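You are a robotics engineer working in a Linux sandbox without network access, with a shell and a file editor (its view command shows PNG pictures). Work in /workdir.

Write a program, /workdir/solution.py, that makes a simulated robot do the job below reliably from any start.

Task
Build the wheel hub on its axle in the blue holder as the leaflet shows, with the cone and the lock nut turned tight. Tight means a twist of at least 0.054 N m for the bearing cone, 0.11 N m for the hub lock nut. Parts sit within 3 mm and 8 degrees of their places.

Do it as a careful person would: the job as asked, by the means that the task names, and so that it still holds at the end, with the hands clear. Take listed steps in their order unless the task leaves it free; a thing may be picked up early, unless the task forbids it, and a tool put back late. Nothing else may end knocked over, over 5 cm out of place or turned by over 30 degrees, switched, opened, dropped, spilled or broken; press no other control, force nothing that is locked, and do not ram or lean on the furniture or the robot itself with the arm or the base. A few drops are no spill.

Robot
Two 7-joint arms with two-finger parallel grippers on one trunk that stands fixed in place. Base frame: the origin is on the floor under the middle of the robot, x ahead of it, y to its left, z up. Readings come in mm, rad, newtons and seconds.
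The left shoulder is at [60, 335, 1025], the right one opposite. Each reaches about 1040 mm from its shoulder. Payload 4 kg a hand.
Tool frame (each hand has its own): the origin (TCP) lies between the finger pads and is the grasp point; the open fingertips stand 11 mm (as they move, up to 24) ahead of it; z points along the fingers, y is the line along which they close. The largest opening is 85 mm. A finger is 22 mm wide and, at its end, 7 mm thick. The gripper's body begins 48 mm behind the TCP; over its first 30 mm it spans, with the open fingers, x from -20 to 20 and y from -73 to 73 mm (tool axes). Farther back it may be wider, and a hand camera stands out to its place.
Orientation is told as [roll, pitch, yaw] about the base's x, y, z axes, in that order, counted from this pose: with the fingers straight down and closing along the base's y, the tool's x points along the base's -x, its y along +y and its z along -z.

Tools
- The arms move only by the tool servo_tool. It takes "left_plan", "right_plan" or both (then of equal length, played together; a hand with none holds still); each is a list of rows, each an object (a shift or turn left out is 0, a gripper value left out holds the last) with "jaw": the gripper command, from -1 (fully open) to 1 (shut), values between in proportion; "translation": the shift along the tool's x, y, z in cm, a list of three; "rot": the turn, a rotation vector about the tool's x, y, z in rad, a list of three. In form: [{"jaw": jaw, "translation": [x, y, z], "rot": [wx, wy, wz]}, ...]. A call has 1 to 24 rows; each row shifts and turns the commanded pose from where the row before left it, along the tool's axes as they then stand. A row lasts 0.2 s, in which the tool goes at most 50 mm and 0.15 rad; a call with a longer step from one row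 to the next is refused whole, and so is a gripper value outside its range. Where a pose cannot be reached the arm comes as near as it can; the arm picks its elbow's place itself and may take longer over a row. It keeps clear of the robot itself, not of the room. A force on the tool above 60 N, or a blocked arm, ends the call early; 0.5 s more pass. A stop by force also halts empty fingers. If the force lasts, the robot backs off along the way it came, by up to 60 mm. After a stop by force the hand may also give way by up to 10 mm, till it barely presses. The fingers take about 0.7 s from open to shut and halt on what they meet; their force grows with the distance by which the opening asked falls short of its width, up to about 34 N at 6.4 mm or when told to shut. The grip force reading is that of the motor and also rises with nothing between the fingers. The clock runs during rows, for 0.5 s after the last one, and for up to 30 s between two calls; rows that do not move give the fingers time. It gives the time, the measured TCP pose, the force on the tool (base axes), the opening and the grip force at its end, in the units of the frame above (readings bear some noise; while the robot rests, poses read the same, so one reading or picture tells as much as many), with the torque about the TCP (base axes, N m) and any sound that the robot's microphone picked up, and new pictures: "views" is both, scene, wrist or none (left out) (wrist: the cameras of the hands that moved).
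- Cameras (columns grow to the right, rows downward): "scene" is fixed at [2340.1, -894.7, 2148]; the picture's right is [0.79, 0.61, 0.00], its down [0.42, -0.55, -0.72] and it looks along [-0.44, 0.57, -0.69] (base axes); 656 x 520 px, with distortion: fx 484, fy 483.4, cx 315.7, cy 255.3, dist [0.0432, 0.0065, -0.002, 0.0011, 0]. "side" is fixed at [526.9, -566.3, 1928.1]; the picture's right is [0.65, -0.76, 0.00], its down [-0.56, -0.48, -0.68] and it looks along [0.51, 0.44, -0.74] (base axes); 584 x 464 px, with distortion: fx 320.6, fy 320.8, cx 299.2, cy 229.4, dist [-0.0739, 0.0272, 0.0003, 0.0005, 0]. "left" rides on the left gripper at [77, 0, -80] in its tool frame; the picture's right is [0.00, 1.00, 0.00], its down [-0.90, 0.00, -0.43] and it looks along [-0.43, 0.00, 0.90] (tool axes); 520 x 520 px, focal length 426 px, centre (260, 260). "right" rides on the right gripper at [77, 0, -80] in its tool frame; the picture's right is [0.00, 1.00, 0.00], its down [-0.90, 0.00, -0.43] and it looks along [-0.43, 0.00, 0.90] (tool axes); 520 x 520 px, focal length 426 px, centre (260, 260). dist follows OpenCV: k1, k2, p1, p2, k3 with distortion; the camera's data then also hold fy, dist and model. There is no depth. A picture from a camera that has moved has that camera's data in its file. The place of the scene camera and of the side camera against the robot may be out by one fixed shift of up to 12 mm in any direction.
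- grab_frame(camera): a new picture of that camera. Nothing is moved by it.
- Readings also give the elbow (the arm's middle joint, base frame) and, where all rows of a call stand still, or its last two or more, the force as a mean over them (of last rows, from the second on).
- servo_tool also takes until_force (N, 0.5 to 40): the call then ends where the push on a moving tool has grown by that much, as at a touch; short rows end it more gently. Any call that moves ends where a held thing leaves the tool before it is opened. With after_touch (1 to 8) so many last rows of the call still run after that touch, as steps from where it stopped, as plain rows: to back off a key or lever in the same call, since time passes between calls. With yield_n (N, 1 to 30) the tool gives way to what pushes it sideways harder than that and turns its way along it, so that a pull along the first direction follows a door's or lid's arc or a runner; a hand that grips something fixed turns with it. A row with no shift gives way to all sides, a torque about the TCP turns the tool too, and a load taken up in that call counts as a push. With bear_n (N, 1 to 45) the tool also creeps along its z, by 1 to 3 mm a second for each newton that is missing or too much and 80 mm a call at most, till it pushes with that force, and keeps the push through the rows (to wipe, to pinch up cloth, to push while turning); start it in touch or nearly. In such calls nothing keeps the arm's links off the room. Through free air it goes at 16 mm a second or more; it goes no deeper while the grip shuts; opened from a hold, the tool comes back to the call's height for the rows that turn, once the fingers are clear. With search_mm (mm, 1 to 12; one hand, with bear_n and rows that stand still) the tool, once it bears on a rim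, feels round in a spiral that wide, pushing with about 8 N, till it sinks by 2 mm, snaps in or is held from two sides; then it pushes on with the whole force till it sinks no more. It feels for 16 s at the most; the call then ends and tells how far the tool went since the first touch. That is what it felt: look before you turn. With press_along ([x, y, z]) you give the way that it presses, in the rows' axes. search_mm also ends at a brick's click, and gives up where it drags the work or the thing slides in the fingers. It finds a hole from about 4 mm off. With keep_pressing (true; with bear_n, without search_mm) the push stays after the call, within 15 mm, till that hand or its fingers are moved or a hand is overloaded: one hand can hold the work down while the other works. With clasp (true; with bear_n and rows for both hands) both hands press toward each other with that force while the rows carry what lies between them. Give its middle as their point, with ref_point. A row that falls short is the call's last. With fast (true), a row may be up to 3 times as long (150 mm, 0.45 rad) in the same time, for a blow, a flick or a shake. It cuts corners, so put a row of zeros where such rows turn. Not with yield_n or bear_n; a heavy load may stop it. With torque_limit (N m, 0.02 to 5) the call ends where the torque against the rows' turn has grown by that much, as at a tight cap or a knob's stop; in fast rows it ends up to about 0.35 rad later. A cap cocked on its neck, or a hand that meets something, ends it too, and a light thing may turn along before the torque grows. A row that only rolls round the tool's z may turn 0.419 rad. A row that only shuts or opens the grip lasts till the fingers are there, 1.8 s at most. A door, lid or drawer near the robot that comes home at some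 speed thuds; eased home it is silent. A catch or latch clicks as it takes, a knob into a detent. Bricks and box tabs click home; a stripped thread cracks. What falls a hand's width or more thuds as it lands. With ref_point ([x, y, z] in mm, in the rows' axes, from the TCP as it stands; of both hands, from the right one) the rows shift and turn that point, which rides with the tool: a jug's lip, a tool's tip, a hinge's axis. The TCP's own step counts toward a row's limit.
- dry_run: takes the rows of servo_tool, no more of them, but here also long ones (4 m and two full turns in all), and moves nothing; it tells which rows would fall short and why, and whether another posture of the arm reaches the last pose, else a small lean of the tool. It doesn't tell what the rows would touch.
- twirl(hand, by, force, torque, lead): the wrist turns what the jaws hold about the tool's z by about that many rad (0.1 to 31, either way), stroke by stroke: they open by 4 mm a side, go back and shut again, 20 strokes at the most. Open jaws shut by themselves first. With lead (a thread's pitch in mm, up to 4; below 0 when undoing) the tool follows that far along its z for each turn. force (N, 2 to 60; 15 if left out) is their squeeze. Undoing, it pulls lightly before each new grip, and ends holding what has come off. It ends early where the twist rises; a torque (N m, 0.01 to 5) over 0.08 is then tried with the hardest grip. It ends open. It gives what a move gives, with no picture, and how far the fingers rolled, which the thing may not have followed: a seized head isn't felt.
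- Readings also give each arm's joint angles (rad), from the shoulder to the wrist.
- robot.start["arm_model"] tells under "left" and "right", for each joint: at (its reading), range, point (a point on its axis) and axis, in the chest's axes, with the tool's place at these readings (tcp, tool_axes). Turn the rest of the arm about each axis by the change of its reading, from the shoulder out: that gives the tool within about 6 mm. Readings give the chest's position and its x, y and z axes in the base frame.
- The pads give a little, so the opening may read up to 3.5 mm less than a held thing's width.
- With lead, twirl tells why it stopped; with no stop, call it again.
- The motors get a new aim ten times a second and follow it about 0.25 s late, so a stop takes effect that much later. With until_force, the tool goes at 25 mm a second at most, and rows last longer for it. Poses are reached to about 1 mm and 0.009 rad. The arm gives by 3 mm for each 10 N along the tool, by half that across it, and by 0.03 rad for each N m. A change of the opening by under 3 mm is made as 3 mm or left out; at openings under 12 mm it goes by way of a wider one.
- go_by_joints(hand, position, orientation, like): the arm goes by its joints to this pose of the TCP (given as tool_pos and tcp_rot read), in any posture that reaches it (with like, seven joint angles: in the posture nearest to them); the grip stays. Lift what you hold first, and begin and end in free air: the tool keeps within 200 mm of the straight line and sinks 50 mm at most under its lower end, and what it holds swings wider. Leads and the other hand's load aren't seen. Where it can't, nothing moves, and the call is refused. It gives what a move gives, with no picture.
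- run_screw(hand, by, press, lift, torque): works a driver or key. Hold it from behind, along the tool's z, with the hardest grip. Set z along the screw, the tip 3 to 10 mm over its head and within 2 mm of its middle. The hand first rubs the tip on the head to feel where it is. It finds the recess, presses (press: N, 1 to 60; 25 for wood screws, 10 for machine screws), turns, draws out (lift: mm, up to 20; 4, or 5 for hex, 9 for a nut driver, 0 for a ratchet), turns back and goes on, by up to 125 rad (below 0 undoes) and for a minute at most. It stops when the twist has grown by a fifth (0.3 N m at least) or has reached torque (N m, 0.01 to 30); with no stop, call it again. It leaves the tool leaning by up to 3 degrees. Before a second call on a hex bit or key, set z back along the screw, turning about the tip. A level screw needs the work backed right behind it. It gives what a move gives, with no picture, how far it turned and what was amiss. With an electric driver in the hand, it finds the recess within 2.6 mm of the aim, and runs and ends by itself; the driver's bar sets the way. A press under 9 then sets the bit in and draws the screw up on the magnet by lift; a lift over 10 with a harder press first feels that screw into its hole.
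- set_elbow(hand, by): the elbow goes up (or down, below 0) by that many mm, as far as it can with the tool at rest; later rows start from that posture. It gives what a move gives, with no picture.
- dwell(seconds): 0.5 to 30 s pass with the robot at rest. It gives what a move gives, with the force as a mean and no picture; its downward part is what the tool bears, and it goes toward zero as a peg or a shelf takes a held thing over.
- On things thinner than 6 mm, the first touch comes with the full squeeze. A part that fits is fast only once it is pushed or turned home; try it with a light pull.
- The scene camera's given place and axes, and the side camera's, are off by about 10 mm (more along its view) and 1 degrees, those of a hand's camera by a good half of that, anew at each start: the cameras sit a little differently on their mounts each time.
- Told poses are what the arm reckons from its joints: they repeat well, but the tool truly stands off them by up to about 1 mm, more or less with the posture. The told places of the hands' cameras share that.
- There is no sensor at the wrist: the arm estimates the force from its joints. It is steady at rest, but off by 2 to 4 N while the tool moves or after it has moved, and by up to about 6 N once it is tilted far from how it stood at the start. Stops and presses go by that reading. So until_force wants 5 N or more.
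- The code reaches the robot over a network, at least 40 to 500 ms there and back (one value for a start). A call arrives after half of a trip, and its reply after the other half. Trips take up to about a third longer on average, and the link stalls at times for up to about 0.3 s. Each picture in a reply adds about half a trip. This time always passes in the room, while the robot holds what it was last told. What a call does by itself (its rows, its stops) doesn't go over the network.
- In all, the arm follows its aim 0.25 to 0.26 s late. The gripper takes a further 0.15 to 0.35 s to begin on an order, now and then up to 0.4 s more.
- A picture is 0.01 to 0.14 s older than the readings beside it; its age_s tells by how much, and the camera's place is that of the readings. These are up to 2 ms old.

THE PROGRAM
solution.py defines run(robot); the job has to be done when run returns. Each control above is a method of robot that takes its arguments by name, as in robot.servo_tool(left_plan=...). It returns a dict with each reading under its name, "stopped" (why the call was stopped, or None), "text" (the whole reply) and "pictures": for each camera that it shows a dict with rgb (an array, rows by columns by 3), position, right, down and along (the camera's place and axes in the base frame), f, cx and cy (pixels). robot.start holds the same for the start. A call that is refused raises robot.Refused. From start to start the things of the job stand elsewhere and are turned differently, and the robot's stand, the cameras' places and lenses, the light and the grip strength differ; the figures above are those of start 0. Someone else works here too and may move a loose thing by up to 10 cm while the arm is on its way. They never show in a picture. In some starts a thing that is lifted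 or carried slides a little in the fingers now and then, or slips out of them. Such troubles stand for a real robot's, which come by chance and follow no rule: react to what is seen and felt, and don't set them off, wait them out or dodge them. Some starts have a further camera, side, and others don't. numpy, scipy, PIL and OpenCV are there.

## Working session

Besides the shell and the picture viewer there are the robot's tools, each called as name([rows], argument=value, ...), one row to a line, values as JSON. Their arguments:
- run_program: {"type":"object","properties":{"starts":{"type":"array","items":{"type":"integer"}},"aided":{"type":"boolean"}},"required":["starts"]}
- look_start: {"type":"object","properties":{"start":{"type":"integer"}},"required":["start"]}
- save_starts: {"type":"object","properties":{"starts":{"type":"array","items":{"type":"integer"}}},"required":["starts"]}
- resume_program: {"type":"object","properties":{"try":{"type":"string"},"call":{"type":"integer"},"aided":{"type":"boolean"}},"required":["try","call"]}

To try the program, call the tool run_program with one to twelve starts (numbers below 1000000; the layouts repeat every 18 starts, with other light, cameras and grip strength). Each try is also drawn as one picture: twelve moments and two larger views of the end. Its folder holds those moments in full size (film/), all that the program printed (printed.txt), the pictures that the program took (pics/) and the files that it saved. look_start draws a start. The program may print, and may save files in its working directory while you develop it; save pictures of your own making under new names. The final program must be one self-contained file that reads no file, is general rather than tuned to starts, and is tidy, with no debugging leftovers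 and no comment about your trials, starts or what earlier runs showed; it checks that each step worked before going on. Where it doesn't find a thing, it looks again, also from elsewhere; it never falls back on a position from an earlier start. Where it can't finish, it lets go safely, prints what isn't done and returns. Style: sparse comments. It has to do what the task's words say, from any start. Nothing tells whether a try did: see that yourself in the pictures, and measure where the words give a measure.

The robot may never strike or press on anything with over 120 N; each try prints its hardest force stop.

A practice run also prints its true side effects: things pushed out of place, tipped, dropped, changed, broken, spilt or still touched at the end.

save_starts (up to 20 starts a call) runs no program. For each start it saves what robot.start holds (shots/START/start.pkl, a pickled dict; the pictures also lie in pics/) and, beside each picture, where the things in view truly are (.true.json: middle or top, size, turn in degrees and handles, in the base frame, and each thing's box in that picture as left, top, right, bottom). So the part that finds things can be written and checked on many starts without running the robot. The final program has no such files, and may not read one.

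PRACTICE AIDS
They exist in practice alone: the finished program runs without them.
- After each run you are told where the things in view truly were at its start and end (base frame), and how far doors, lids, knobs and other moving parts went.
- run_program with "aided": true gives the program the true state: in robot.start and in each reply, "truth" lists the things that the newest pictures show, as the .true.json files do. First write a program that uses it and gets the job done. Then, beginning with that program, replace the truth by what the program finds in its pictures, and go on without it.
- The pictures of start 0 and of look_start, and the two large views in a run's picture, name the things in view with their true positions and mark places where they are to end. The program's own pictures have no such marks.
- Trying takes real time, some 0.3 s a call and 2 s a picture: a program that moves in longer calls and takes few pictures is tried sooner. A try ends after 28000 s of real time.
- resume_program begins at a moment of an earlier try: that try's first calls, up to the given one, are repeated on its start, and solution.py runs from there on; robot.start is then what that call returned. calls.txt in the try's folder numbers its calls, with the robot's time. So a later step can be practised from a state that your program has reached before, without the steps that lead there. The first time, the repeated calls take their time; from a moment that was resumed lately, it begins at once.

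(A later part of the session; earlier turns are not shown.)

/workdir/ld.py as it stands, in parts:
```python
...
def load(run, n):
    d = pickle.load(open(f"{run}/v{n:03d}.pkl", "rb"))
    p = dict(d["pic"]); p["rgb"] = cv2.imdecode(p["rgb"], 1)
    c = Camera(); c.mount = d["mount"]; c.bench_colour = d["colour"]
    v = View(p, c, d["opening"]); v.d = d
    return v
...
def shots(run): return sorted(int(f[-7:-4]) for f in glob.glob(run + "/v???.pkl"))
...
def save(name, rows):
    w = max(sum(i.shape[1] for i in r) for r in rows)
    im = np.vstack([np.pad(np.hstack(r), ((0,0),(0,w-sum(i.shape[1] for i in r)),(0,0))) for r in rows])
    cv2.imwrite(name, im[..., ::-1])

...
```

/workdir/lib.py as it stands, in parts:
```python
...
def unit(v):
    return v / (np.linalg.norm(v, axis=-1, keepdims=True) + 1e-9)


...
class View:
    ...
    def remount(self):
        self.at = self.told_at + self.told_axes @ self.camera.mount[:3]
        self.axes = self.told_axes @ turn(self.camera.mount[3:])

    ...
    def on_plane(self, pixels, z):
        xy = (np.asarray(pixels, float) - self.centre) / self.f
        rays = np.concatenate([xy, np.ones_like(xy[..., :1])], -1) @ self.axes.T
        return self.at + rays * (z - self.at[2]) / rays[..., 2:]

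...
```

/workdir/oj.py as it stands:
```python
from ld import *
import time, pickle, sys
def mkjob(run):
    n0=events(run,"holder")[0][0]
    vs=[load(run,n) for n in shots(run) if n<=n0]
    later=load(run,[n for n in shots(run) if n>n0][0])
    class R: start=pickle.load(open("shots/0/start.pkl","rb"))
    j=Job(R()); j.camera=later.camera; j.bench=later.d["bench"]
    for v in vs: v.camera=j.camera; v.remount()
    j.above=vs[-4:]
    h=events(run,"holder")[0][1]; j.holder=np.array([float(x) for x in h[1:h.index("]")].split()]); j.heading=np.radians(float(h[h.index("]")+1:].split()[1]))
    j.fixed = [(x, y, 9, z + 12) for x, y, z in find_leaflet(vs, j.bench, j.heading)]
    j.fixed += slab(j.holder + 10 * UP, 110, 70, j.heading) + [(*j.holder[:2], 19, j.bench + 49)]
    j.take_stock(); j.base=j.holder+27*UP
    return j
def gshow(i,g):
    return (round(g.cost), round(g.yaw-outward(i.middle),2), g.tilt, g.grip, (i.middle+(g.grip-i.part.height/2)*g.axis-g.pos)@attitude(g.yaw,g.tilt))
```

run_program(starts=[4000,4003,4009,4010,4012,4013], aided=true)

```text
start 4000: the program ran to its end; ended at 2349 s after 729 calls; force stops 0; side effects: none; picture: runs/034_start4000/film.png
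truly, at the start (base frame, mm): hub axle middle [646.0, 279.0, 833.0], turned -125.0 degrees; dust ring middle [589.0, -28.0, 770.0], turned -78.0 degrees; ball cage middle [638.0, -18.0, 771.0], turned -78.0 degrees; hub shell middle [560.0, 166.0, 783.0], turned -10.0 degrees; ball cage middle [648.0, -67.0, 771.0], turned -78.0 degrees; dust ring middle [599.0, -77.0, 770.0], turned -78.0 degrees; brass spacer middle [610.0, -126.0, 770.0], turned -78.0 degrees; bearing cone middle [591.0, 82.0, 761.0], turned -148.0 degrees; hub lock nut middle [658.0, -116.0, 772.0], turned -78.0 degrees; axle block middle [646.0, 279.0, 764.0], turned -125.0 degrees; hub parts board middle [648.0, -67.0, 762.0], turned -78.0 degrees; hand brush middle [750.0, -300.0, 789.0], turned 5.0 degrees
truly, at the end (base frame, mm): hub axle middle [665.0, 130.0, 850.0], turned -155.0 degrees; dust ring middle [666.0, 130.0, 883.0], turned -45.0 degrees; hub shell middle [666.0, 129.0, 850.0], turned 15.0 degrees; brass spacer middle [665.0, 130.0, 897.0], turned -50.0 degrees; bearing cone middle [665.0, 130.0, 883.0], turned 2.0 degrees; hub lock nut middle [665.0, 130.0, 903.0], turned -75.0 degrees; axle block middle [646.0, 279.0, 764.0], turned -125.0 degrees; hub parts board middle [647.0, -67.0, 762.0], turned -78.0 degrees
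[100 196s] SLIP ball cage
[209 421s] SLIP ball cage
[233 475s] missed 41.5
[463 1062s] UNWIND [ 0.65  1.33  1.06  0.73  2.6  -1.3  -1.37]
[476 1110s] UNWIND [ 0.26  1.14  0.08  0.78  3.04 -1.71  3.07]
[628 1933s] UNWIND [ 0.65  1.33  1.05  0.72  2.62 -1.3  -1.39]
[641 1982s] UNWIND [ 0.26  1.11  0.07  0.82  3.04 -1.68  3.07]
The hub is built, with the cone and the lock nut tight.

start 4003: the program ran to its end; ended at 682 s after 312 calls; force stops 0; side effects: none; picture: runs/034_start4003/film.png
truly, at the start (base frame, mm): hub axle middle [367.0, 426.0, 833.0], turned -33.0 degrees; dust ring middle [532.0, 274.0, 770.0], turned -45.0 degrees; ball cage middle [568.0, 309.0, 771.0], turned -45.0 degrees; hub shell middle [522.0, 578.0, 783.0], turned 141.0 degrees; ball cage middle [603.0, 273.0, 771.0], turned -45.0 degrees; dust ring middle [567.0, 238.0, 770.0], turned -45.0 degrees; brass spacer middle [603.0, 203.0, 770.0], turned -45.0 degrees; bearing cone middle [639.0, 490.0, 761.0], turned -99.0 degrees; axle block middle [367.0, 426.0, 764.0], turned -33.0 degrees; leaflet middle [298.0, 761.0, 883.0], turned -46.0 degrees; hub parts board middle [603.0, 273.0, 762.0], turned -45.0 degrees
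truly, at the end (base frame, mm): hub axle middle [485.0, 457.0, 850.0], turned -44.0 degrees; hub shell middle [653.0, 578.0, 783.0], turned 160.0 degrees; bearing cone middle [639.0, 490.0, 761.0], turned -99.0 degrees; hub parts board middle [603.0, 273.0, 762.0], turned -45.0 degrees; axle block middle [367.0, 426.0, 764.0], turned -33.0 degrees
Stopped: the hub shell would not go to its place. Not done: hub shell, ball cage, dust ring, bearing cone, brass spacer, lock nut.

start 4009: the program ran to its end; ended at 2569 s after 1314 calls; force stops 0; side effects: none; picture: runs/034_start4009/film.png
truly, at the start (base frame, mm): hub axle middle [306.0, 482.0, 833.0], turned -45.0 degrees; dust ring middle [586.0, 333.0, 770.0], turned -23.0 degrees; ball cage middle [606.0, 379.0, 771.0], turned -23.0 degrees; hub shell middle [477.0, 564.0, 783.0], turned 105.0 degrees; ball cage middle [652.0, 359.0, 771.0], turned -23.0 degrees; dust ring middle [633.0, 313.0, 770.0], turned -23.0 degrees; brass spacer middle [679.0, 294.0, 770.0], turned -23.0 degrees; bearing cone middle [451.0, 363.0, 761.0], turned -57.0 degrees; hub lock nut middle [698.0, 340.0, 772.0], turned -23.0 degrees; leaflet middle [283.0, 810.0, 883.0], turned -41.0 degrees; axle block middle [306.0, 482.0, 764.0], turned -45.0 degrees
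truly, at the end (base frame, mm): hub axle middle [600.0, 392.0, 776.0], turned 77.0 degrees; dust ring middle [569.0, 405.0, 776.0], turned 74.0 degrees; hub shell middle [600.0, 392.0, 778.0], turned -113.0 degrees; dust ring middle [631.0, 380.0, 777.0], turned -111.0 degrees; brass spacer middle [693.0, 404.0, 762.0], turned -7.0 degrees; bearing cone middle [631.0, 380.0, 777.0], turned -113.0 degrees; hub parts board middle [695.0, 344.0, 762.0], turned -22.0 degrees; axle block middle [306.0, 482.0, 764.0], turned -45.0 degrees; hand brush middle [849.0, 212.0, 789.0], turned 50.0 degrees
[115 196s] SLIP dust ring
[179 311s] SLIP ball cage
[276 501s] SLIP ball cage
[429 918s] SLIP brass spacer
[515 1089s] UNWIND [-1.93  0.33 -1.65  2.23 -2.96 -0.54 -2.71]
[571 1211s] missed 30.9
[586 1247s] missed 31.2
[603 1286s] missed 30.9
[647 1372s] UNWIND [-2.56  0.45 -2.08  2.08  0.73  0.95 -0.73]
[687 1452s] UNWIND [-0.7  -0.4   0.17  2.36 -2.97 -0.7   2.94]
[752 1582s] UNWIND [-0.85  0.56 -1.02  2.52  1.9   1.07 -2.55]
[816 1700s] missed 31.5
[830 1721s] missed 31.5
[846 1744s] missed 31.2
[862 1770s] missed 31.5
[880 1806s] missed 32.1
[898 1838s] missed 31.2
[914 1864s] missed 31.2
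[930 1889s] missed 31.5
[946 1914s] missed 32.4
[962 1941s] missed 31.5
[981 1983s] SLIP lock nut
[1027 2066s] missed 31.5
[1040 2087s] missed 31.5
[1053 2108s] missed 31.5
[1069 2138s] missed 31.5
[1113 2221s] UNWIND [-3.06 -0.7  -1.52  2.51 -1.41  1.17  2.2 ]
[1148 2298s] missed 0.0
[1163 2322s] missed 31.5
[1178 2348s] missed 31.5
[1195 2378s] missed 32.1
[1209 2403s] missed 31.5
[1226 2431s] missed 32.1
[1244 2461s] missed 31.5
[1262 2489s] missed 31.5
[1277 2512s] missed 30.9
[1294 2538s] missed 30.9
[1311 2564s] missed 30.9
Stopped: the lock nut could not be found or picked up. Not done: lock nut.

start 4010: the program ran to its end; ended at 2604 s after 728 calls; force stops 0; side effects: none; picture: runs/034_start4010/film.png
truly, at the start (base frame, mm): hub axle middle [338.0, 460.0, 833.0], turned -31.0 degrees; dust ring middle [492.0, 359.0, 770.0], turned -69.0 degrees; ball cage middle [538.0, 376.0, 771.0], turned -69.0 degrees; hub shell middle [551.0, 601.0, 783.0], turned 5.0 degrees; ball cage middle [556.0, 330.0, 771.0], turned -69.0 degrees; dust ring middle [509.0, 312.0, 770.0], turned -69.0 degrees; brass spacer middle [527.0, 265.0, 770.0], turned -69.0 degrees; bearing cone middle [458.0, 455.0, 771.0], turned -171.0 degrees; hub lock nut middle [574.0, 283.0, 772.0], turned -69.0 degrees; axle block middle [338.0, 460.0, 764.0], turned -31.0 degrees; hub parts board middle [556.0, 330.0, 762.0], turned -69.0 degrees
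truly, at the end (base frame, mm): hub axle middle [449.0, 491.0, 850.0], turned -50.0 degrees; dust ring middle [449.0, 492.0, 816.0], turned -69.0 degrees; ball cage middle [449.0, 491.0, 823.0], turned -62.0 degrees; hub shell middle [449.0, 492.0, 850.0], turned 128.0 degrees; ball cage middle [449.0, 491.0, 876.0], turned -53.0 degrees; dust ring middle [449.0, 491.0, 883.0], turned 31.0 degrees; brass spacer middle [449.0, 491.0, 897.0], turned 8.0 degrees; bearing cone middle [449.0, 491.0, 883.0], turned -145.0 degrees; hub lock nut middle [449.0, 491.0, 903.0], turned -21.0 degrees; axle block middle [338.0, 460.0, 764.0], turned -31.0 degrees; hub parts board middle [556.0, 330.0, 762.0], turned -69.0 degrees
[156 360s] SLIP hub shell
[217 523s] SLIP ball cage
[222 533s] UNWIND [-2.09  0.97 -2.25  2.06  1.17  1.64 -1.28]
[284 682s] UNWIND [ 2.71 -0.07  2.85  2.21  0.63  0.59 -1.22]
[294 711s] UNWIND [ 2.29 -0.21  2.43  2.18  0.84  0.59 -1.37]
[305 744s] UNWIND [-1.85 -0.13 -0.91  2.53 -0.87  0.38  1.18]
[450 1208s] UNWIND [-0.63  0.48 -0.86  2.2  -1.57 -1.22  1.2 ]
[455 1224s] UNWIND [-0.74  1.48 -1.93  1.07 -1.49 -2.05  3.06]
[466 1263s] UNWIND [-0.35  1.29 -0.16  0.47 -2.72 -1.81 -2.58]
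[614 2119s] UNWIND [-3.06 -1.33 -1.5   1.35 -1.35  1.72 -0.09]
[618 2126s] UNWIND [-3.06 -1.11 -1.46  0.96 -1.3   2.05 -0.48]
[635 2200s] UNWIND [-2.94 -1.18 -1.85  1.26 -1.18  1.58 -0.43]
[647 2234s] UNWIND [ 2.44 -1.45  1.7   0.52  0.95  1.77  1.86]
The hub is built, with the cone and the lock nut tight.

start 4012: the program ran to its end; ended at 682 s after 369 calls; force stops 0; side effects: none; picture: runs/034_start4012/film.png
truly, at the start (base frame, mm): hub axle middle [602.0, 225.0, 833.0], turned -88.0 degrees; dust ring middle [621.0, -77.0, 770.0], turned -75.0 degrees; ball cage middle [670.0, -64.0, 771.0], turned -75.0 degrees; hub shell middle [725.0, 154.0, 783.0], turned -62.0 degrees; ball cage middle [682.0, -112.0, 771.0], turned -75.0 degrees; dust ring middle [634.0, -125.0, 770.0], turned -75.0 degrees; brass spacer middle [647.0, -174.0, 770.0], turned -75.0 degrees; bearing cone middle [771.0, -168.0, 771.0], turned 139.0 degrees; hub lock nut middle [695.0, -161.0, 772.0], turned -75.0 degrees; hub parts board middle [682.0, -112.0, 762.0], turned -75.0 degrees; axle block middle [602.0, 225.0, 764.0], turned -88.0 degrees; hand brush middle [750.0, -350.0, 789.0], turned 5.0 degrees
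truly, at the end (base frame, mm): hub axle middle [665.0, 80.0, 850.0], turned -90.0 degrees; dust ring middle [621.0, -77.0, 770.0], turned -75.0 degrees; ball cage middle [707.0, 64.0, 760.0], turned -116.0 degrees; hub shell middle [664.0, 79.0, 850.0], turned -69.0 degrees; brass spacer middle [647.0, -174.0, 770.0], turned -75.0 degrees; bearing cone middle [770.0, -170.0, 771.0], turned 136.0 degrees; hub lock nut middle [695.0, -161.0, 772.0], turned -75.0 degrees; hand brush middle [750.0, -350.0, 789.0], turned 5.0 degrees; hub parts board middle [682.0, -113.0, 762.0], turned -75.0 degrees
[99 174s] SLIP ball cage
[321 595s] missed 20.8
[336 621s] missed 20.8
[350 646s] missed 20.8
[366 676s] missed 20.3
Stopped: the ball cage could not be found or picked up. Not done: ball cage, dust ring, bearing cone, brass spacer, lock nut.

start 4013: the program ran to its end; ended at 2035 s after 660 calls; force stops 0; side effects: none; picture: runs/034_start4013/film.png
truly, at the start (base frame, mm): hub axle middle [568.0, 137.0, 833.0], turned -115.0 degrees; dust ring middle [562.0, -55.0, 770.0], turned -91.0 degrees; ball cage middle [612.0, -56.0, 771.0], turned -91.0 degrees; hub shell middle [784.0, 45.0, 783.0], turned 37.0 degrees; ball cage middle [611.0, -106.0, 771.0], turned -91.0 degrees; dust ring middle [561.0, -105.0, 770.0], turned -91.0 degrees; brass spacer middle [560.0, -155.0, 770.0], turned -91.0 degrees; bearing cone middle [762.0, -112.0, 761.0], turned -131.0 degrees; hub lock nut middle [610.0, -156.0, 772.0], turned -91.0 degrees; axle block middle [568.0, 137.0, 764.0], turned -115.0 degrees; hub parts board middle [611.0, -106.0, 762.0], turned -91.0 degrees; hand brush middle [750.0, -350.0, 789.0], turned 5.0 degrees
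truly, at the end (base frame, mm): hub axle middle [665.0, 80.0, 850.0], turned -93.0 degrees; dust ring middle [665.0, 80.0, 883.0], turned -55.0 degrees; hub shell middle [665.0, 81.0, 850.0], turned -55.0 degrees; brass spacer middle [665.0, 80.0, 897.0], turned 43.0 degrees; bearing cone middle [665.0, 80.0, 883.0], turned -139.0 degrees; hub lock nut middle [665.0, 80.0, 903.0], turned -128.0 degrees; axle block middle [568.0, 137.0, 764.0], turned -115.0 degrees; leaflet middle [756.0, 439.0, 883.0], turned -91.0 degrees; hub parts board middle [610.0, -105.0, 762.0], turned -91.0 degrees
[131 226s] SLIP hub shell
[346 761s] SLIP brass spacer
[446 936s] UNWIND [ 1.06  1.44  2.18  1.58  1.68 -1.7  -3.06]
The hub is built, with the cone and the lock nut tight.
```

```bash
cd /workdir; grep -v "cand" runs/034_start4003/log.txt | sed 's/  */ /g' | cut -c1-170 | sed -n 1,150p
```

```text
[17 28s] holder [485.47 454.18 756.56] 0.443 135.606 [ 1.14 3.82 3.44 0.01 -0. 0.01] 369
[17 28s] stock [('axle', [366.0, 426.0, 832.0]), ('dust ring', [567.0, 239.0, 770.0]), ('dust ring', [532.0, 274.0, 770.0]), ('ball cage', [568.0, 309.0, 773.0]), ('ball 
[22 43s] bore [485.77 456.76 756.56] 0.369
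[32 56s] close axle [365.72 426.28 839.56] True
[32 56s] grip 0.0 -119.0 0.0 0 [0. 0. 1.] 131 [ 0. 0. 11.7]
[35 63s] down [-0.12 -0.28 0.34] None
[36 64s] took 8.7
[39 69s] T hub axle [447.0, 452.0, 887.0] -43.0 0 [814.0, 960.0]
[39 69s] hold axle 0.305 0.04 [-0.5 -0.06 -0.02] 8.7
[45 80s] lower [1.32 0.51 0.3 ] 5.8 False
[46 82s] lower [ 0.38 -0.03 3. ] -0.001 False
[51 90s] T hub axle [484.0, 456.0, 850.0] -44.0 0 [777.0, 923.0]
[53 92s] change 0.869
[53 92s] tip [ -2.4 0.7 137.9] 0.512
[53 92s] seen axle [-2.47 0.82 -6.5 ] 0.447
[58 100s] close dust ring [567.11 239.17 769.06] True
[58 100s] grip 52.713 -0.796 -1.178 0.47 [0. 0. 1.] 2.5 [-9.6 0. 21.6]
[62 107s] down [-0.36 -0.27 0.33] None
[63 109s] took 31.9
[66 116s] T dust ring [449.0, 475.0, 956.0] 6.0 0 [953.0, 958.0]
[66 116s] hold dust ring 0.713 0.0 [ 0.77 -0.79 0.04] 31.9
[72 125s] lower [-1.2 0.02 -0.66] 135.341 False
[73 130s] lower [-0.68 -0.47 -0.46] 48.542 False
[74 133s] lower [ 0.11 0.04 -0.56] 33.941 False
[80 142s] T hub axle [485.0, 457.0, 850.0] -44.0 0 [777.0, 923.0]
[80 142s] T dust ring [485.0, 457.0, 816.0] 6.0 0 [814.0, 819.0]
[82 144s] change 1.03
[82 144s] tip [ -2.6 0.85 141.5 ] 0.377
[82 144s] seen dust ring [-1.27 0.37 -6.5 ] 0.685
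[87 151s] close ball cage [567.42 309.83 770.06] True
[87 151s] grip 48.727 -1.261 1.178 0.47 [0. 0. 1.] 3.5 [-9.6 -0. 21.23]
[92 163s] down [ 0.33 0.12 -0.04] None
[93 165s] took 27.4
[96 171s] T ball cage [445.0, 477.0, 956.0] -137.0 0 [952.0, 959.0]
[96 171s] hold ball cage 0.444 0.0 [-1.37 1.04 0.31] 27.4
[102 181s] lower [ 0.12 0.08 -0.4 ] 135.601 False
[103 186s] lower [-1.55 -0.36 0. ] 59.0 False
[104 189s] lower [-0.05 0.46 0.8 ] 45.301 False
[110 197s] T ball cage [484.0, 457.0, 823.0] -133.0 2 [819.0, 827.0]
[112 200s] change 0.827
[112 200s] tip [ -2.6 0.7 141.5] 0.372
[112 200s] seen ball cage [-1.57 0.17 -5.3 ] 0.511
[119 211s] close hub shell [522.72 575.18 789.56] True
[119 211s] grip 2.618 -42.07 1.309 0.47 [0. 0. 1.] 55.5 [-3. -0. 7.89]
[126 223s] down [-0.52 -0. 0.24] None
[127 225s] took 55.1
[131 233s] T hub shell [445.0, 468.0, 979.0] 26.0 1 [946.0, 1012.0]
[131 233s] hold hub shell 0.161 0.04 [ 2.1 0.54 -2.04] 55.1
[133 240s] T hub shell [649.0, 580.0, 806.0] 90.0 0 [773.0, 839.0]
[133 240s] hold hub shell 0.193 0.04 [ 0.7 1.96 -1.88] 55.1
[135 246s] hold hub shell 0.196 0.04 [ 0.65 2.12 -4.38] 55.1
[135 246s] aside hub shell [649.86 576.3 823.56] 0.468 0.468
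[136 256s] lower [0.69 0.07 4.35] -27.101 False
[141 264s] T hub shell [650.0, 580.0, 783.0] 90.0 0 [750.0, 816.0]
[146 271s] lies hub shell 1.236 [648.6 580.24 787.91] [-0.02 0.01 1. ]
[146 271s] close hub shell [648.6 581.74 789.56] True
[146 271s] grip 0.785 -42.07 -0.393 0.47 [0. 0. 1.] 55.5 [-3. 0. 7.89]
[150 281s] down [-0.2 0.17 0.14] None
[151 283s] took 55.9
[155 290s] T hub shell [445.0, 466.0, 974.0] 77.0 0 [941.0, 1007.0]
[155 290s] hold hub shell 0.174 0.04 [ 1.06 0.63 -1.06] 55.9
[157 300s] T hub shell [652.0, 577.0, 803.0] 83.0 0 [770.0, 836.0]
[157 300s] hold hub shell 0.175 0.04 [ 0.88 0.2 -1.17] 55.9
[159 306s] hold hub shell 0.175 0.04 [ 0.9 0.25 -1.61] 55.9
[159 306s] aside hub shell [649.98 576.94 823.66] 0.471 0.471
[160 315s] lower [0.7 0.1 4.14] -27.299 False
[165 323s] T hub shell [652.0, 577.0, 783.0] 83.0 0 [750.0, 816.0]
[169 328s] lies hub shell 1.207 [651.05 576.97 787.88] [-0.01 -0.01 1. ]
[169 328s] close hub shell [652.05 577.77 789.56] True
[169 328s] grip 0.785 -42.07 -0.393 0.47 [0. 0. 1.] 55.5 [-3. -0. 7.89]
[175 342s] down [-0.05 -0.08 -0.16] None
[176 344s] took 55.5
[180 351s] T hub shell [445.0, 466.0, 977.0] 70.0 0 [944.0, 1010.0]
[180 351s] hold hub shell 0.176 0.0 [-0.46 0.26 -0.6 ] 55.5
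[182 360s] T hub shell [651.0, 577.0, 805.0] 134.0 0 [772.0, 839.0]
[182 360s] hold hub shell 0.207 0.0 [-0.32 0.08 -0.95] 55.5
[184 368s] T hub shell [652.0, 577.0, 807.0] 77.0 1 [773.0, 840.0]
[184 368s] hold hub shell 0.202 0.0 [-0.02 -0.15 -0.15] 55.5
[184 368s] aside hub shell [650.54 576.5 824.91] 0.475 0.475
[185 377s] lower [ 0.7 -0.82 3.29] -28.3 False
[190 385s] T hub shell [652.0, 576.0, 783.0] 77.0 0 [750.0, 816.0]
[194 389s] lies hub shell 1.2 [651.37 576.02 787.69] [ 0. -0. 1.]
[194 389s] close hub shell [652.42 577.37 789.56] True
[194 389s] grip 0.785 -42.07 -0.393 0.47 [0. 0. 1.] 55.5 [-3. 0. 7.89]
[201 404s] down [-0.32 0.03 -0.66] None
[202 406s] took 54.0
[206 413s] T hub shell [444.0, 466.0, 979.0] 64.0 1 [946.0, 1012.0]
[206 413s] hold hub shell 0.178 0.0 [-1. -0.29 -1.35] 54.0
[208 422s] hold hub shell 0.202 0.0 [-0.15 -0.98 -1.5 ] 54.0
[210 428s] T hub shell [652.0, 578.0, 809.0] 127.0 1 [776.0, 842.0]
[210 428s] hold hub shell 0.23 0.0 [-0.12 0.09 -0.3 ] 54.0
[210 428s] aside hub shell [650.51 576.49 825.3 ] 0.468 0.468
[211 438s] lower [0.31 1.07 2.5 ] -29.301 False
[216 445s] T hub shell [653.0, 579.0, 783.0] 127.0 0 [750.0, 816.0]
[221 451s] lies hub shell 1.236 [651.65 578.65 787.65] [-0. 0. 1.]
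[221 451s] close hub shell [652. 579.85 789.56] True
[221 451s] grip 0.785 -42.07 -0.393 0.47 [0. 0. 1.] 55.5 [-3. -0. 7.89]
[228 465s] down [ 0.5 -0.55 0.84] None
[229 467s] took 55.1
[233 474s] hold hub shell 0.185 0.04 [ 0.57 -0.13 -1.93] 55.1
[235 483s] T hub shell [652.0, 576.0, 803.0] 122.0 0 [770.0, 836.0]
[235 483s] hold hub shell 0.185 0.04 [ 0.57 -0.07 -1.63] 55.1
[237 491s] hold hub shell 0.186 0.04 [ 0.72 -0.08 -1.62] 55.1
[237 491s] aside hub shell [649.83 576.46 823.54] 0.475 0.475
[238 499s] lower [1.23 0.73 4.26] -27.193 False
[247 512s] lies hub shell 1.21 [651.28 576.12 787.74] [-0.01 -0.01 1. ]
[247 512s] close hub shell [652.28 577.32 789.56] True
[247 512s] grip 0.785 -42.07 -0.393 0.47 [0. 0. 1.] 55.5 [-3. -0. 7.89]
[251 523s] down [ 0.32 -0.02 0.54] None
[252 525s] took 55.9
[256 532s] T hub shell [445.0, 466.0, 977.0] 110.0 1 [943.0, 1010.0]
[256 532s] hold hub shell 0.18 0.0 [-0.45 -0.41 -0.2 ] 55.9
[258 542s] T hub shell [652.0, 577.0, 806.0] 116.0 1 [772.0, 839.0]
[258 542s] hold hub shell 0.189 0.0 [-0.01 -0.33 -4.8 ] 55.9
[260 548s] T hub shell [651.0, 577.0, 806.0] 116.0 1 [772.0, 839.0]
[260 548s] hold hub shell 0.184 0.0 [-0.01 -0.33 -5.1 ] 55.9
[260 548s] aside hub shell [650.26 576.57 824.11] 0.469 0.469
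[261 558s] lower [0.91 0.06 4.29] -27.097 False
[270 571s] lies hub shell 1.203 [650.71 576.63 787.87] [-0.01 -0.02 1. ]
[270 571s] close hub shell [651.91 577.28 789.56] True
[270 571s] grip 0.785 -42.07 -0.393 0.47 [0. 0. 1.] 55.5 [-3. 0. 7.89]
[274 582s] down [-0.41 -0.29 0.44] None
[275 584s] took 55.5
[279 591s] T hub shell [445.0, 465.0, 976.0] 103.0 1 [943.0, 1009.0]
[279 591s] hold hub shell 0.177 0.0 [-0.49 0.11 -0.5 ] 55.5
[281 601s] T hub shell [651.0, 576.0, 803.0] 110.0 1 [770.0, 837.0]
[281 601s] hold hub shell 0.186 0.0 [-0.5 0.05 -0.35] 55.5
[283 608s] T hub shell [651.0, 576.0, 804.0] 110.0 1 [770.0, 837.0]
[283 608s] hold hub shell 0.182 0.0 [-0.38 -0.26 -0.6 ] 55.5
[283 608s] aside hub shell [649.39 576.27 824.24] 0.464 0.464
[284 617s] lower [0.88 0.21 4.47] -27.001 False
[289 624s] T hub shell [651.0, 576.0, 783.0] 110.0 0 [750.0, 816.0]
[294 630s] lies hub shell 1.274 [649.7 576.2 787.77] [-0. 0.01 1. ]
[294 630s] close hub shell [649.7 576.85 789.56] True
[294 630s] grip 0.785 -42.07 -0.393 0.47 [0. 0. 1.] 55.5 [-3. 0. 7.89]
[299 642s] down [ 0.09 -0.06 0.04] None
[300 644s] took 54.7
[304 651s] T hub shell [447.0, 465.0, 976.0] 97.0 1 [942.0, 1009.0]
[304 651s] hold hub shell 0.166 0.0 [ 0.52 0.75 -0.3 ] 54.7
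[306 660s] T hub shell [653.0, 578.0, 803.0] 161.0 0 [770.0, 837.0]
[306 660s] hold hub shell 0.202 0.0 [-0.11 0.98 -1.8 ] 54.7
[308 666s] T hub shell [652.0, 577.0, 805.0] 161.0 0 [772.0, 838.0]
[308 666s] hold hub shell 0.22 0.0 [ 0.4 0.03 -4.2 ] 54.7
[308 666s] aside hub shell [649.88 575.28 825. ] 0.464 0.464
[309 675s] lower [0.94 1.25 2.8 ] -32.904 False
[312 682s] SHORT [ 3.32 1.52 -1.86] 0.001 -0.004 [ 0.01 0.56 0.52 1.19 -0.05 1.04 -0.49]
[312 682s] END 754.278 [-0.9 -0.23 -0.32 1.2 -1.03 0.32 -1.4 ] [1.05 1.24 1.48 2.24 0.22 1.37 2.16] 568
```

```bash
cd /workdir; grep -h "\] holder" runs/0[23]*/log.txt runs/0[23]*/printed.txt 2>/dev/null | sed 's/  */ /g' | awk '{print}' | cut -c1-140 | sort -u | tail -70; cat > t13.py <<'EOF'
from oj import *
run="runs/034_start4003"
ns=[n for n in shots(run) if n<=17]
vs=[load(run,n) for n in ns]
h=[load(run,n) for n in (131,133,155,180)]
save("v/a.png",[[cv2.resize(v.rgb,(400,400)) for v in vs[:4]],[cv2.resize(v.rgb,(400,400)) for v in vs[4:8]],[cv2.resize(v.rgb,(400,400)) for v in h]])
print(ns)
EOF
python3 t13.py
```

```text
[17 24s] holder [664.59 81.55 750.02] 0.547 89.561 [-3.98 1.23 -0.65 0.01 0.01 -0.01] 4197
[17 24s] holder [664.61 81.61 750.27] 0.549 89.547 [-3.93 1.59 -0.79 0.01 0.01 -0.01] 4145
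[17 24s] holder [664.64 81.63 750.21] 0.551 89.547 [-3.87 1.55 -0.69 0.01 0.01 -0.01] 4152
[17 24s] holder [665.37 78.77 749.86] 0.521 89.79 [ -0.22 3.36 -11.73 0. 0.01 -0. ] 1595
[17 25s] holder [663.87 81.8 749.83] 0.528 89.806 [-2.88 -0.12 13.3 -0. 0.01 0. ] 1761
[17 25s] holder [663.93 80.28 749.96] 0.529 89.945 [ 0.65 -1.76 -3.61 0. 0. 0.01] 1152
[17 25s] holder [664.22 79.43 751.06] 0.534 90.022 [-5.67 2.33 7.6 -0. -0.01 -0. ] 3005
[17 25s] holder [664.33 129.79 750.18] 0.549 89.503 [-1.1 0.45 3.02 -0. -0. 0. ] 2913
[17 25s] holder [664.58 79.41 750.48] 0.538 89.682 [-0.92 -3.42 3.64 -0. 0.01 0.01] 3128
[17 25s] holder [665. 79.6 750.37] 0.552 90.017 [ 3.75 3.33 1.43 -0. -0.01 -0. ] 2439
[17 25s] holder [665.02 79.42 749.95] 0.548 90.484 [-4.14 5.18 7.41 -0. -0.01 0. ] 2057
[17 25s] holder [665.03 131.93 749.94] 0.542 90.2 [ 3.54 -0.13 -0.33 -0. 0. 0. ] 1165
[17 25s] holder [665.11 131.83 750.24] 0.535 90.161 [ 3.1 -0.18 -0.54 -0. 0. 0. ] 1124
[17 25s] holder [665.17 78.76 750.1 ] 0.555 89.849 [-5.79 0.38 -4.82 -0. -0. 0. ] 1899
[17 25s] holder [665.35 80.94 750.12] 0.533 89.978 [-2.55 -3.55 9.99 -0.01 -0. 0.01] 2440
[17 26s] holder [663.61 80.46 749.5 ] 0.511 90.276 [-5.08 3.21 -9.23 -0. 0. 0. ] 1011
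[17 26s] holder [665.1 79.93 748.81] 0.543 90.13 [-4.5 0.54 -3.02 -0.01 0. -0. ] 1266
[17 26s] holder [665.13 80.06 749.06] 0.54 90.053 [-4.1 0.61 -2.98 -0.01 0. -0. ] 1241
[17 26s] holder [665.22 79.85 749.01] 0.54 90.053 [-4.39 0.79 -3.24 -0.01 0. -0. ] 1236
[17 26s] holder [665.49 81.22 749.26] 0.549 90.159 [ 1.68 0.53 -6.39 0.01 -0. -0. ] 2352
[17 26s] holder [665.7 78.77 749.66] 0.532 90.312 [ 4.87 -5.29 0.93 0. 0. -0. ] 743
[17 26s] holder [666.37 80.38 750.04] 0.551 89.682 [ 5.15 -5.58 13.48 -0. 0.01 -0.01] 4068
[17 27s] holder [665.19 80.79 750.42] 0.549 89.862 [-1.25 -1.63 1.12 -0.01 0. 0.01] 4691
[17 27s] holder [665.34 81. 749.15] 0.558 89.983 [-0.32 -0.31 -4.43 0. -0. 0. ] 1209
[17 27s] holder [665.62 80.95 749.73] 0.527 90.324 [-0.12 4.59 -8.54 -0.01 -0.01 0. ] 2058
[17 28s] holder [484.57 456. 750.08] 0.582 134.909 [-4.51 -6.36 3.02 -0. 0. 0.01] 1012
[17 28s] holder [485.47 454.18 756.56] 0.443 135.606 [ 1.14 3.82 3.44 0.01 -0. 0.01] 369
[17 28s] holder [663.17 80.16 749.24] 0.556 90.218 [-1.06 0.48 -3.21 -0. 0.01 -0.01] 2361
[17 28s] holder [663.22 80.19 748.96] 0.545 90.323 [-1.05 0.74 -3.14 -0. 0.01 -0.01] 2353
[17 28s] holder [663.89 80.31 750.14] 0.552 90.504 [ 1.5 2.1 14.34 -0.01 -0. 0. ] 1018
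[17 28s] holder [664.8 82.13 749.64] 0.525 89.954 [ 2.08 -0.59 -6.92 -0. 0.01 -0.01] 1758
[17 28s] holder [665.02 80.87 751.34] 0.541 89.541 [ 5.32 0.23 5.8 -0.01 0. 0.01] 1489
[17 28s] holder [665.09 78.67 750.25] 0.569 89.861 [-8.54 -1.53 9.47 0.01 0. 0.01] 2933
[17 28s] holder [665.9 130.42 749.28] 0.536 89.702 [ 0.22 4.87 -14.1 0.01 -0. -0.01] 892
[17 29s] holder [447.74 491.67 750.05] 0.584 135.027 [-1.88 3. 2.57 0.01 0.01 -0.01] 2445
[17 29s] holder [450.4 491.13 749.98] 0.611 134.387 [ 2.8 -0.63 11.77 0.01 0.01 -0.01] 2696
[17 29s] holder [450.64 491.11 749.55] 0.6 134.902 [ 2.85 -1.06 12.07 0.01 0.01 -0.01] 2703
[17 29s] holder [450.66 491.15 749.29] 0.593 134.934 [ 2.9 -1. 12.3 0.01 0.01 -0.01] 2681
[17 29s] holder [482.49 454.67 750.36] 0.681 134.958 [ 3.64 3.46 7.04 0. -0.01 0.01] 1381
[17 29s] holder [484.23 457.11 749.55] 0.556 134.884 [-4.61 3.11 -5.68 -0.01 0.01 -0.01] 1415
[17 29s] holder [484.3 457.31 749.09] 0.551 134.884 [-4.91 2.9 -5.42 -0.01 0.01 -0.01] 1380
[17 29s] holder [484.4 457.4 749.19] 0.552 134.884 [-4.93 2.99 -5.18 -0.01 0.01 -0.01] 1397
[17 29s] holder [664.17 128.62 749.78] 0.557 89.647 [ 2.22 -4.32 -16.22 -0.01 -0.01 -0.01] 2275
[17 29s] holder [664.2 130.4 749.97] 0.554 90.027 [-3.98 5.75 -0.17 -0. 0. -0.01] 2165
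[17 29s] holder [665.3 78.94 749.73] 0.544 90.171 [ 3.64 -2.32 -1.79 -0. -0.01 0. ] 4020
[17 29s] holder [666.07 80.17 749.68] 0.539 89.994 [ 4.32 4.36 -2. -0. 0. -0.01] 2804
[17 29s] holder [666.11 79.91 749.36] 0.541 90.567 [ 4.43 4.45 -2.01 -0. 0. -0.01] 2835
[17 29s] holder [666.11 80.04 749.45] 0.54 89.994 [ 4.35 4.41 -2.05 -0. 0. -0.01] 2842
[17 30s] holder [448.29 490.23 750.31] 0.55 135.024 [ 3.41 -0.18 -5.56 -0. 0.01 0.01] 1987
[17 30s] holder [449.52 491.46 750.72] 0.62 135.139 [ 5.96 -1.65 -0.44 -0. -0. 0. ] 2978
[17 30s] holder [664.13 80.3 749.39] 0.546 89.912 [ 2.42 -0.07 2.08 0.01 0. 0. ] 2064
[17 31s] holder [449.33 492.79 751.48] 0.562 134.964 [-1.29 2.68 0.37 -0. -0.01 0.01] 2149
[17 31s] holder [483.22 455.65 750.12] 0.663 134.769 [ 1.88 -3.12 8.76 0.01 -0.01 -0. ] 1492
[17 31s] holder [662.93 80.44 749.81] 0.547 90.306 [-2.23 5.32 -2.74 0. -0.01 -0.01] 2021
[17 31s] holder [663.59 127.61 750.33] 0.548 89.51 [-1.55 -5.7 -3.75 -0.01 -0. 0. ] 1475
[17 31s] holder [665.53 81.07 749.8 ] 0.538 90.051 [-1.52 3.63 4.52 -0. -0.01 -0. ] 2124
[17 32s] holder [450.06 491.92 750.45] 0.547 134.717 [-2.37 1.17 5.6 0. 0.01 0.01] 2151
[17 32s] holder [450.25 491.76 750.26] 0.552 135.29 [-2.21 0.98 5.64 0. 0.01 0.01] 2189
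[17 32s] holder [664.95 81.02 749.71] 0.53 90.143 [ 0.22 -2.47 -6.08 -0.01 -0. -0.01] 2221
[17 32s] holder [664.95 81.12 749.89] 0.532 89.487 [ 0.34 -2.42 -6.16 -0.01 -0. -0.01] 2400
[17 33s] holder [450.2 491.31 750.07] 0.587 134.804 [-2.14 3.96 9.01 0.01 -0. -0.01] 1484
[17 33s] holder [664.95 81.12 749.89] 0.531 90.06 [ 0.32 -2.4 -6.15 -0.01 -0. -0.01] 2372
[17 33s] holder [665.1 81.08 749.69] 0.534 90.06 [ 0.33 -2.48 -6.16 -0.01 -0. -0.01] 2369
[17 33s] holder [665.11 81.13 749.79] 0.534 90.06 [ 0.32 -2.41 -6.1 -0.01 -0. -0.01] 2374
[17 34s] holder [484.06 455.58 749.91] 0.657 134.797 [ 1.87 1.1 -7.5 0.01 -0. 0. ] 1716
[17 34s] holder [662.96 80.26 749.23] 0.541 89.519 [-1.79 -2.96 10.69 -0.01 -0. 0. ] 1357
[17 34s] holder [665. 129.74 749.38] 0.541 90.034 [-3.59 3.68 2.64 0.01 0. 0. ] 2352
[17 35s] holder [485.28 454.97 750.45] 0.589 134.547 [ 0.39 3.17 6.27 -0.01 0. -0.01] 1614
[17 35s] holder [485.48 455.03 749.77] 0.593 135.12 [ 0.56 3.1 6.66 -0.01 0. -0.01] 1741
[17 37s] holder [448.49 490.59 749.83] 0.627 135.075 [ 6.6 2.28 4.18 -0.02 -0. -0. ] 613
[4, 6, 8, 11, 13, 15, 17]
```

View /workdir/v/a.png

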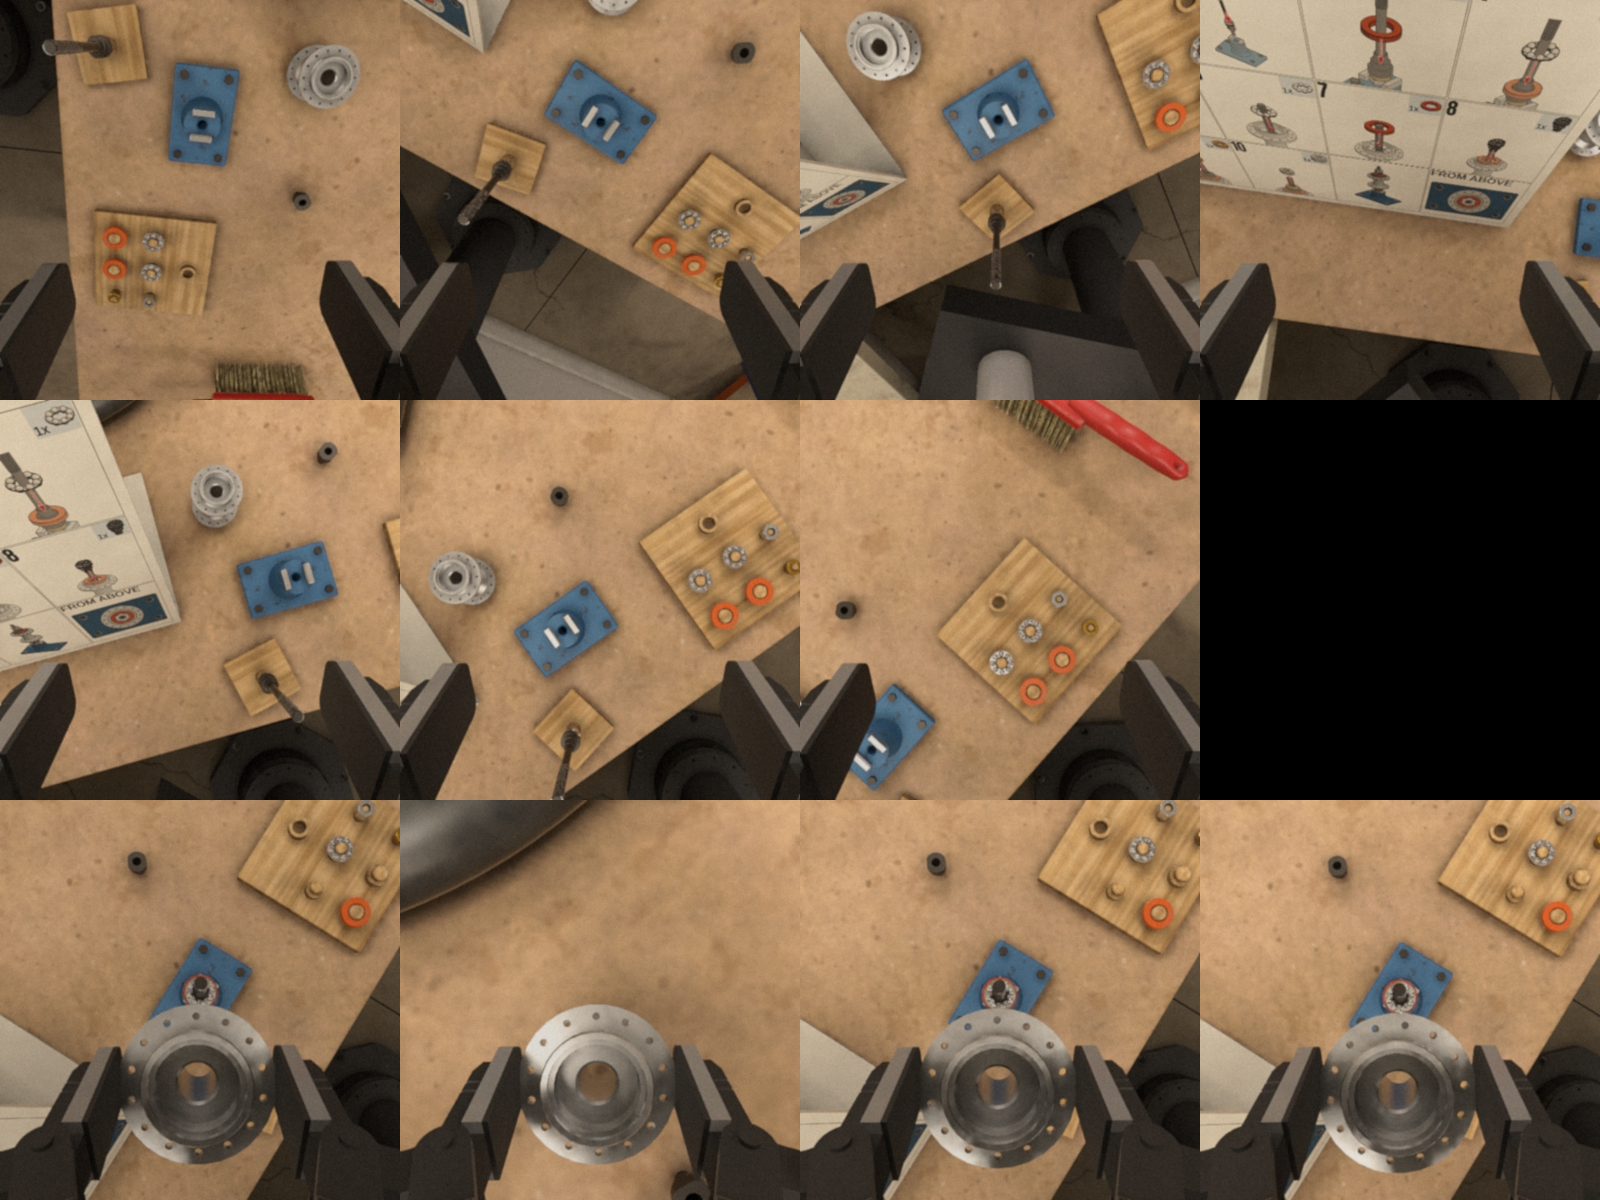

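```bash
cd /workdir; cat > t14.py <<'EOF'
from oj import *
def matches(views, n=1200, ct=0.008, blur=0):
    sift = cv2.SIFT_create(n, contrastThreshold=ct)
    features = [sift.detectAndCompute(cv2.cvtColor(v.rgb, cv2.COLOR_RGB2GRAY), v.clear) for v in views]
    pairs = []
    for (a, (keys_a, codes_a)), (b, (keys_b, codes_b)) in itertools.combinations(zip(views, features), 2):
        if min(len(keys_a), len(keys_b)) > 2:
            good = [m for m, n in cv2.BFMatcher().knnMatch(codes_a, codes_b, k=2) if m.distance < 0.75 * n.distance]
            pixels = np.reshape([keys_a[m.queryIdx].pt + keys_b[m.trainIdx].pt for m in good], (-1, 4)) - 0.25
            pairs.append((a, pixels[:, :2], b, pixels[:, 2:]))
    return pairs,[len(f[0]) for f in features]
if __name__=="__main__":
  for run in ["runs/034_start4003","runs/034_start4009","runs/033_start3009"]:
    vs=[load(run,n) for n in shots(run) if n<=17]
    cam=load(run,[n for n in shots(run) if n>17][0]).camera
    for v in vs: v.camera=cam; v.remount()
    for n,ct in ((1200,0.008),(2500,0.004)):
        pairs,nk=matches(vs,n,ct)
        g=lambda z: np.vstack([(a.on_plane(p,z)-b.on_plane(q,z))[:,:2] for a,p,b,q in pairs])
        g0,g1=g(750.),g(751.); d=g1-g0
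        z=750-(g0*d).sum(1)/(d*d).sum(1); e=np.abs(np.cross(g0,unit(d)))
        ok=e<1.5
        print(run,nk,len(z),ok.sum(),np.histogram(z[ok],np.arange(742,780,2))[0])
EOF
python3 t14.py 2>&1 | grep -v Deprec
```

```text
  z=750-(g0*d).sum(1)/(d*d).sum(1); e=np.abs(np.cross(g0,unit(d)))
runs/034_start4003 [1123, 1097, 1120, 1146, 1146, 1129, 1124] 1507 878 [  9  31  53 114  68  55  64  66 113  73  40  16   8   7  12   9  11   5]
runs/034_start4003 [2391, 2348, 2334, 2360, 2373, 2380, 2370] 2202 1271 [ 18  55 125 224 141  77  81  76 127  91  47  19   9   6  12   9  11   3]
runs/034_start4009 [1070, 1073, 1074, 1050, 1073, 1044, 1082] 2173 1563 [  6  12  39 329 451  52  35  55 161 174  46  27   7   9   6  26  15   7]
runs/034_start4009 [2302, 2326, 2282, 2240, 2301, 2311, 2346] 4467 3676 [  20   42  153 1050 1313  180   63   78  229  251   65   33    8   10    7   26   18    7]
runs/033_start3009 [1152, 1132, 1151, 1124, 1151, 1140, 1152] 2029 1525 [ 10  30 156 684 205  47  27  37 107  58  23  16  10   3   7   8   3   2]
runs/033_start3009 [2419, 2381, 2412, 2381, 2428, 2423, 2418] 3012 2296 [  17   55  279 1070  337   92   45   43  115   58   24   16   11    3    6    8    4    1]
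```

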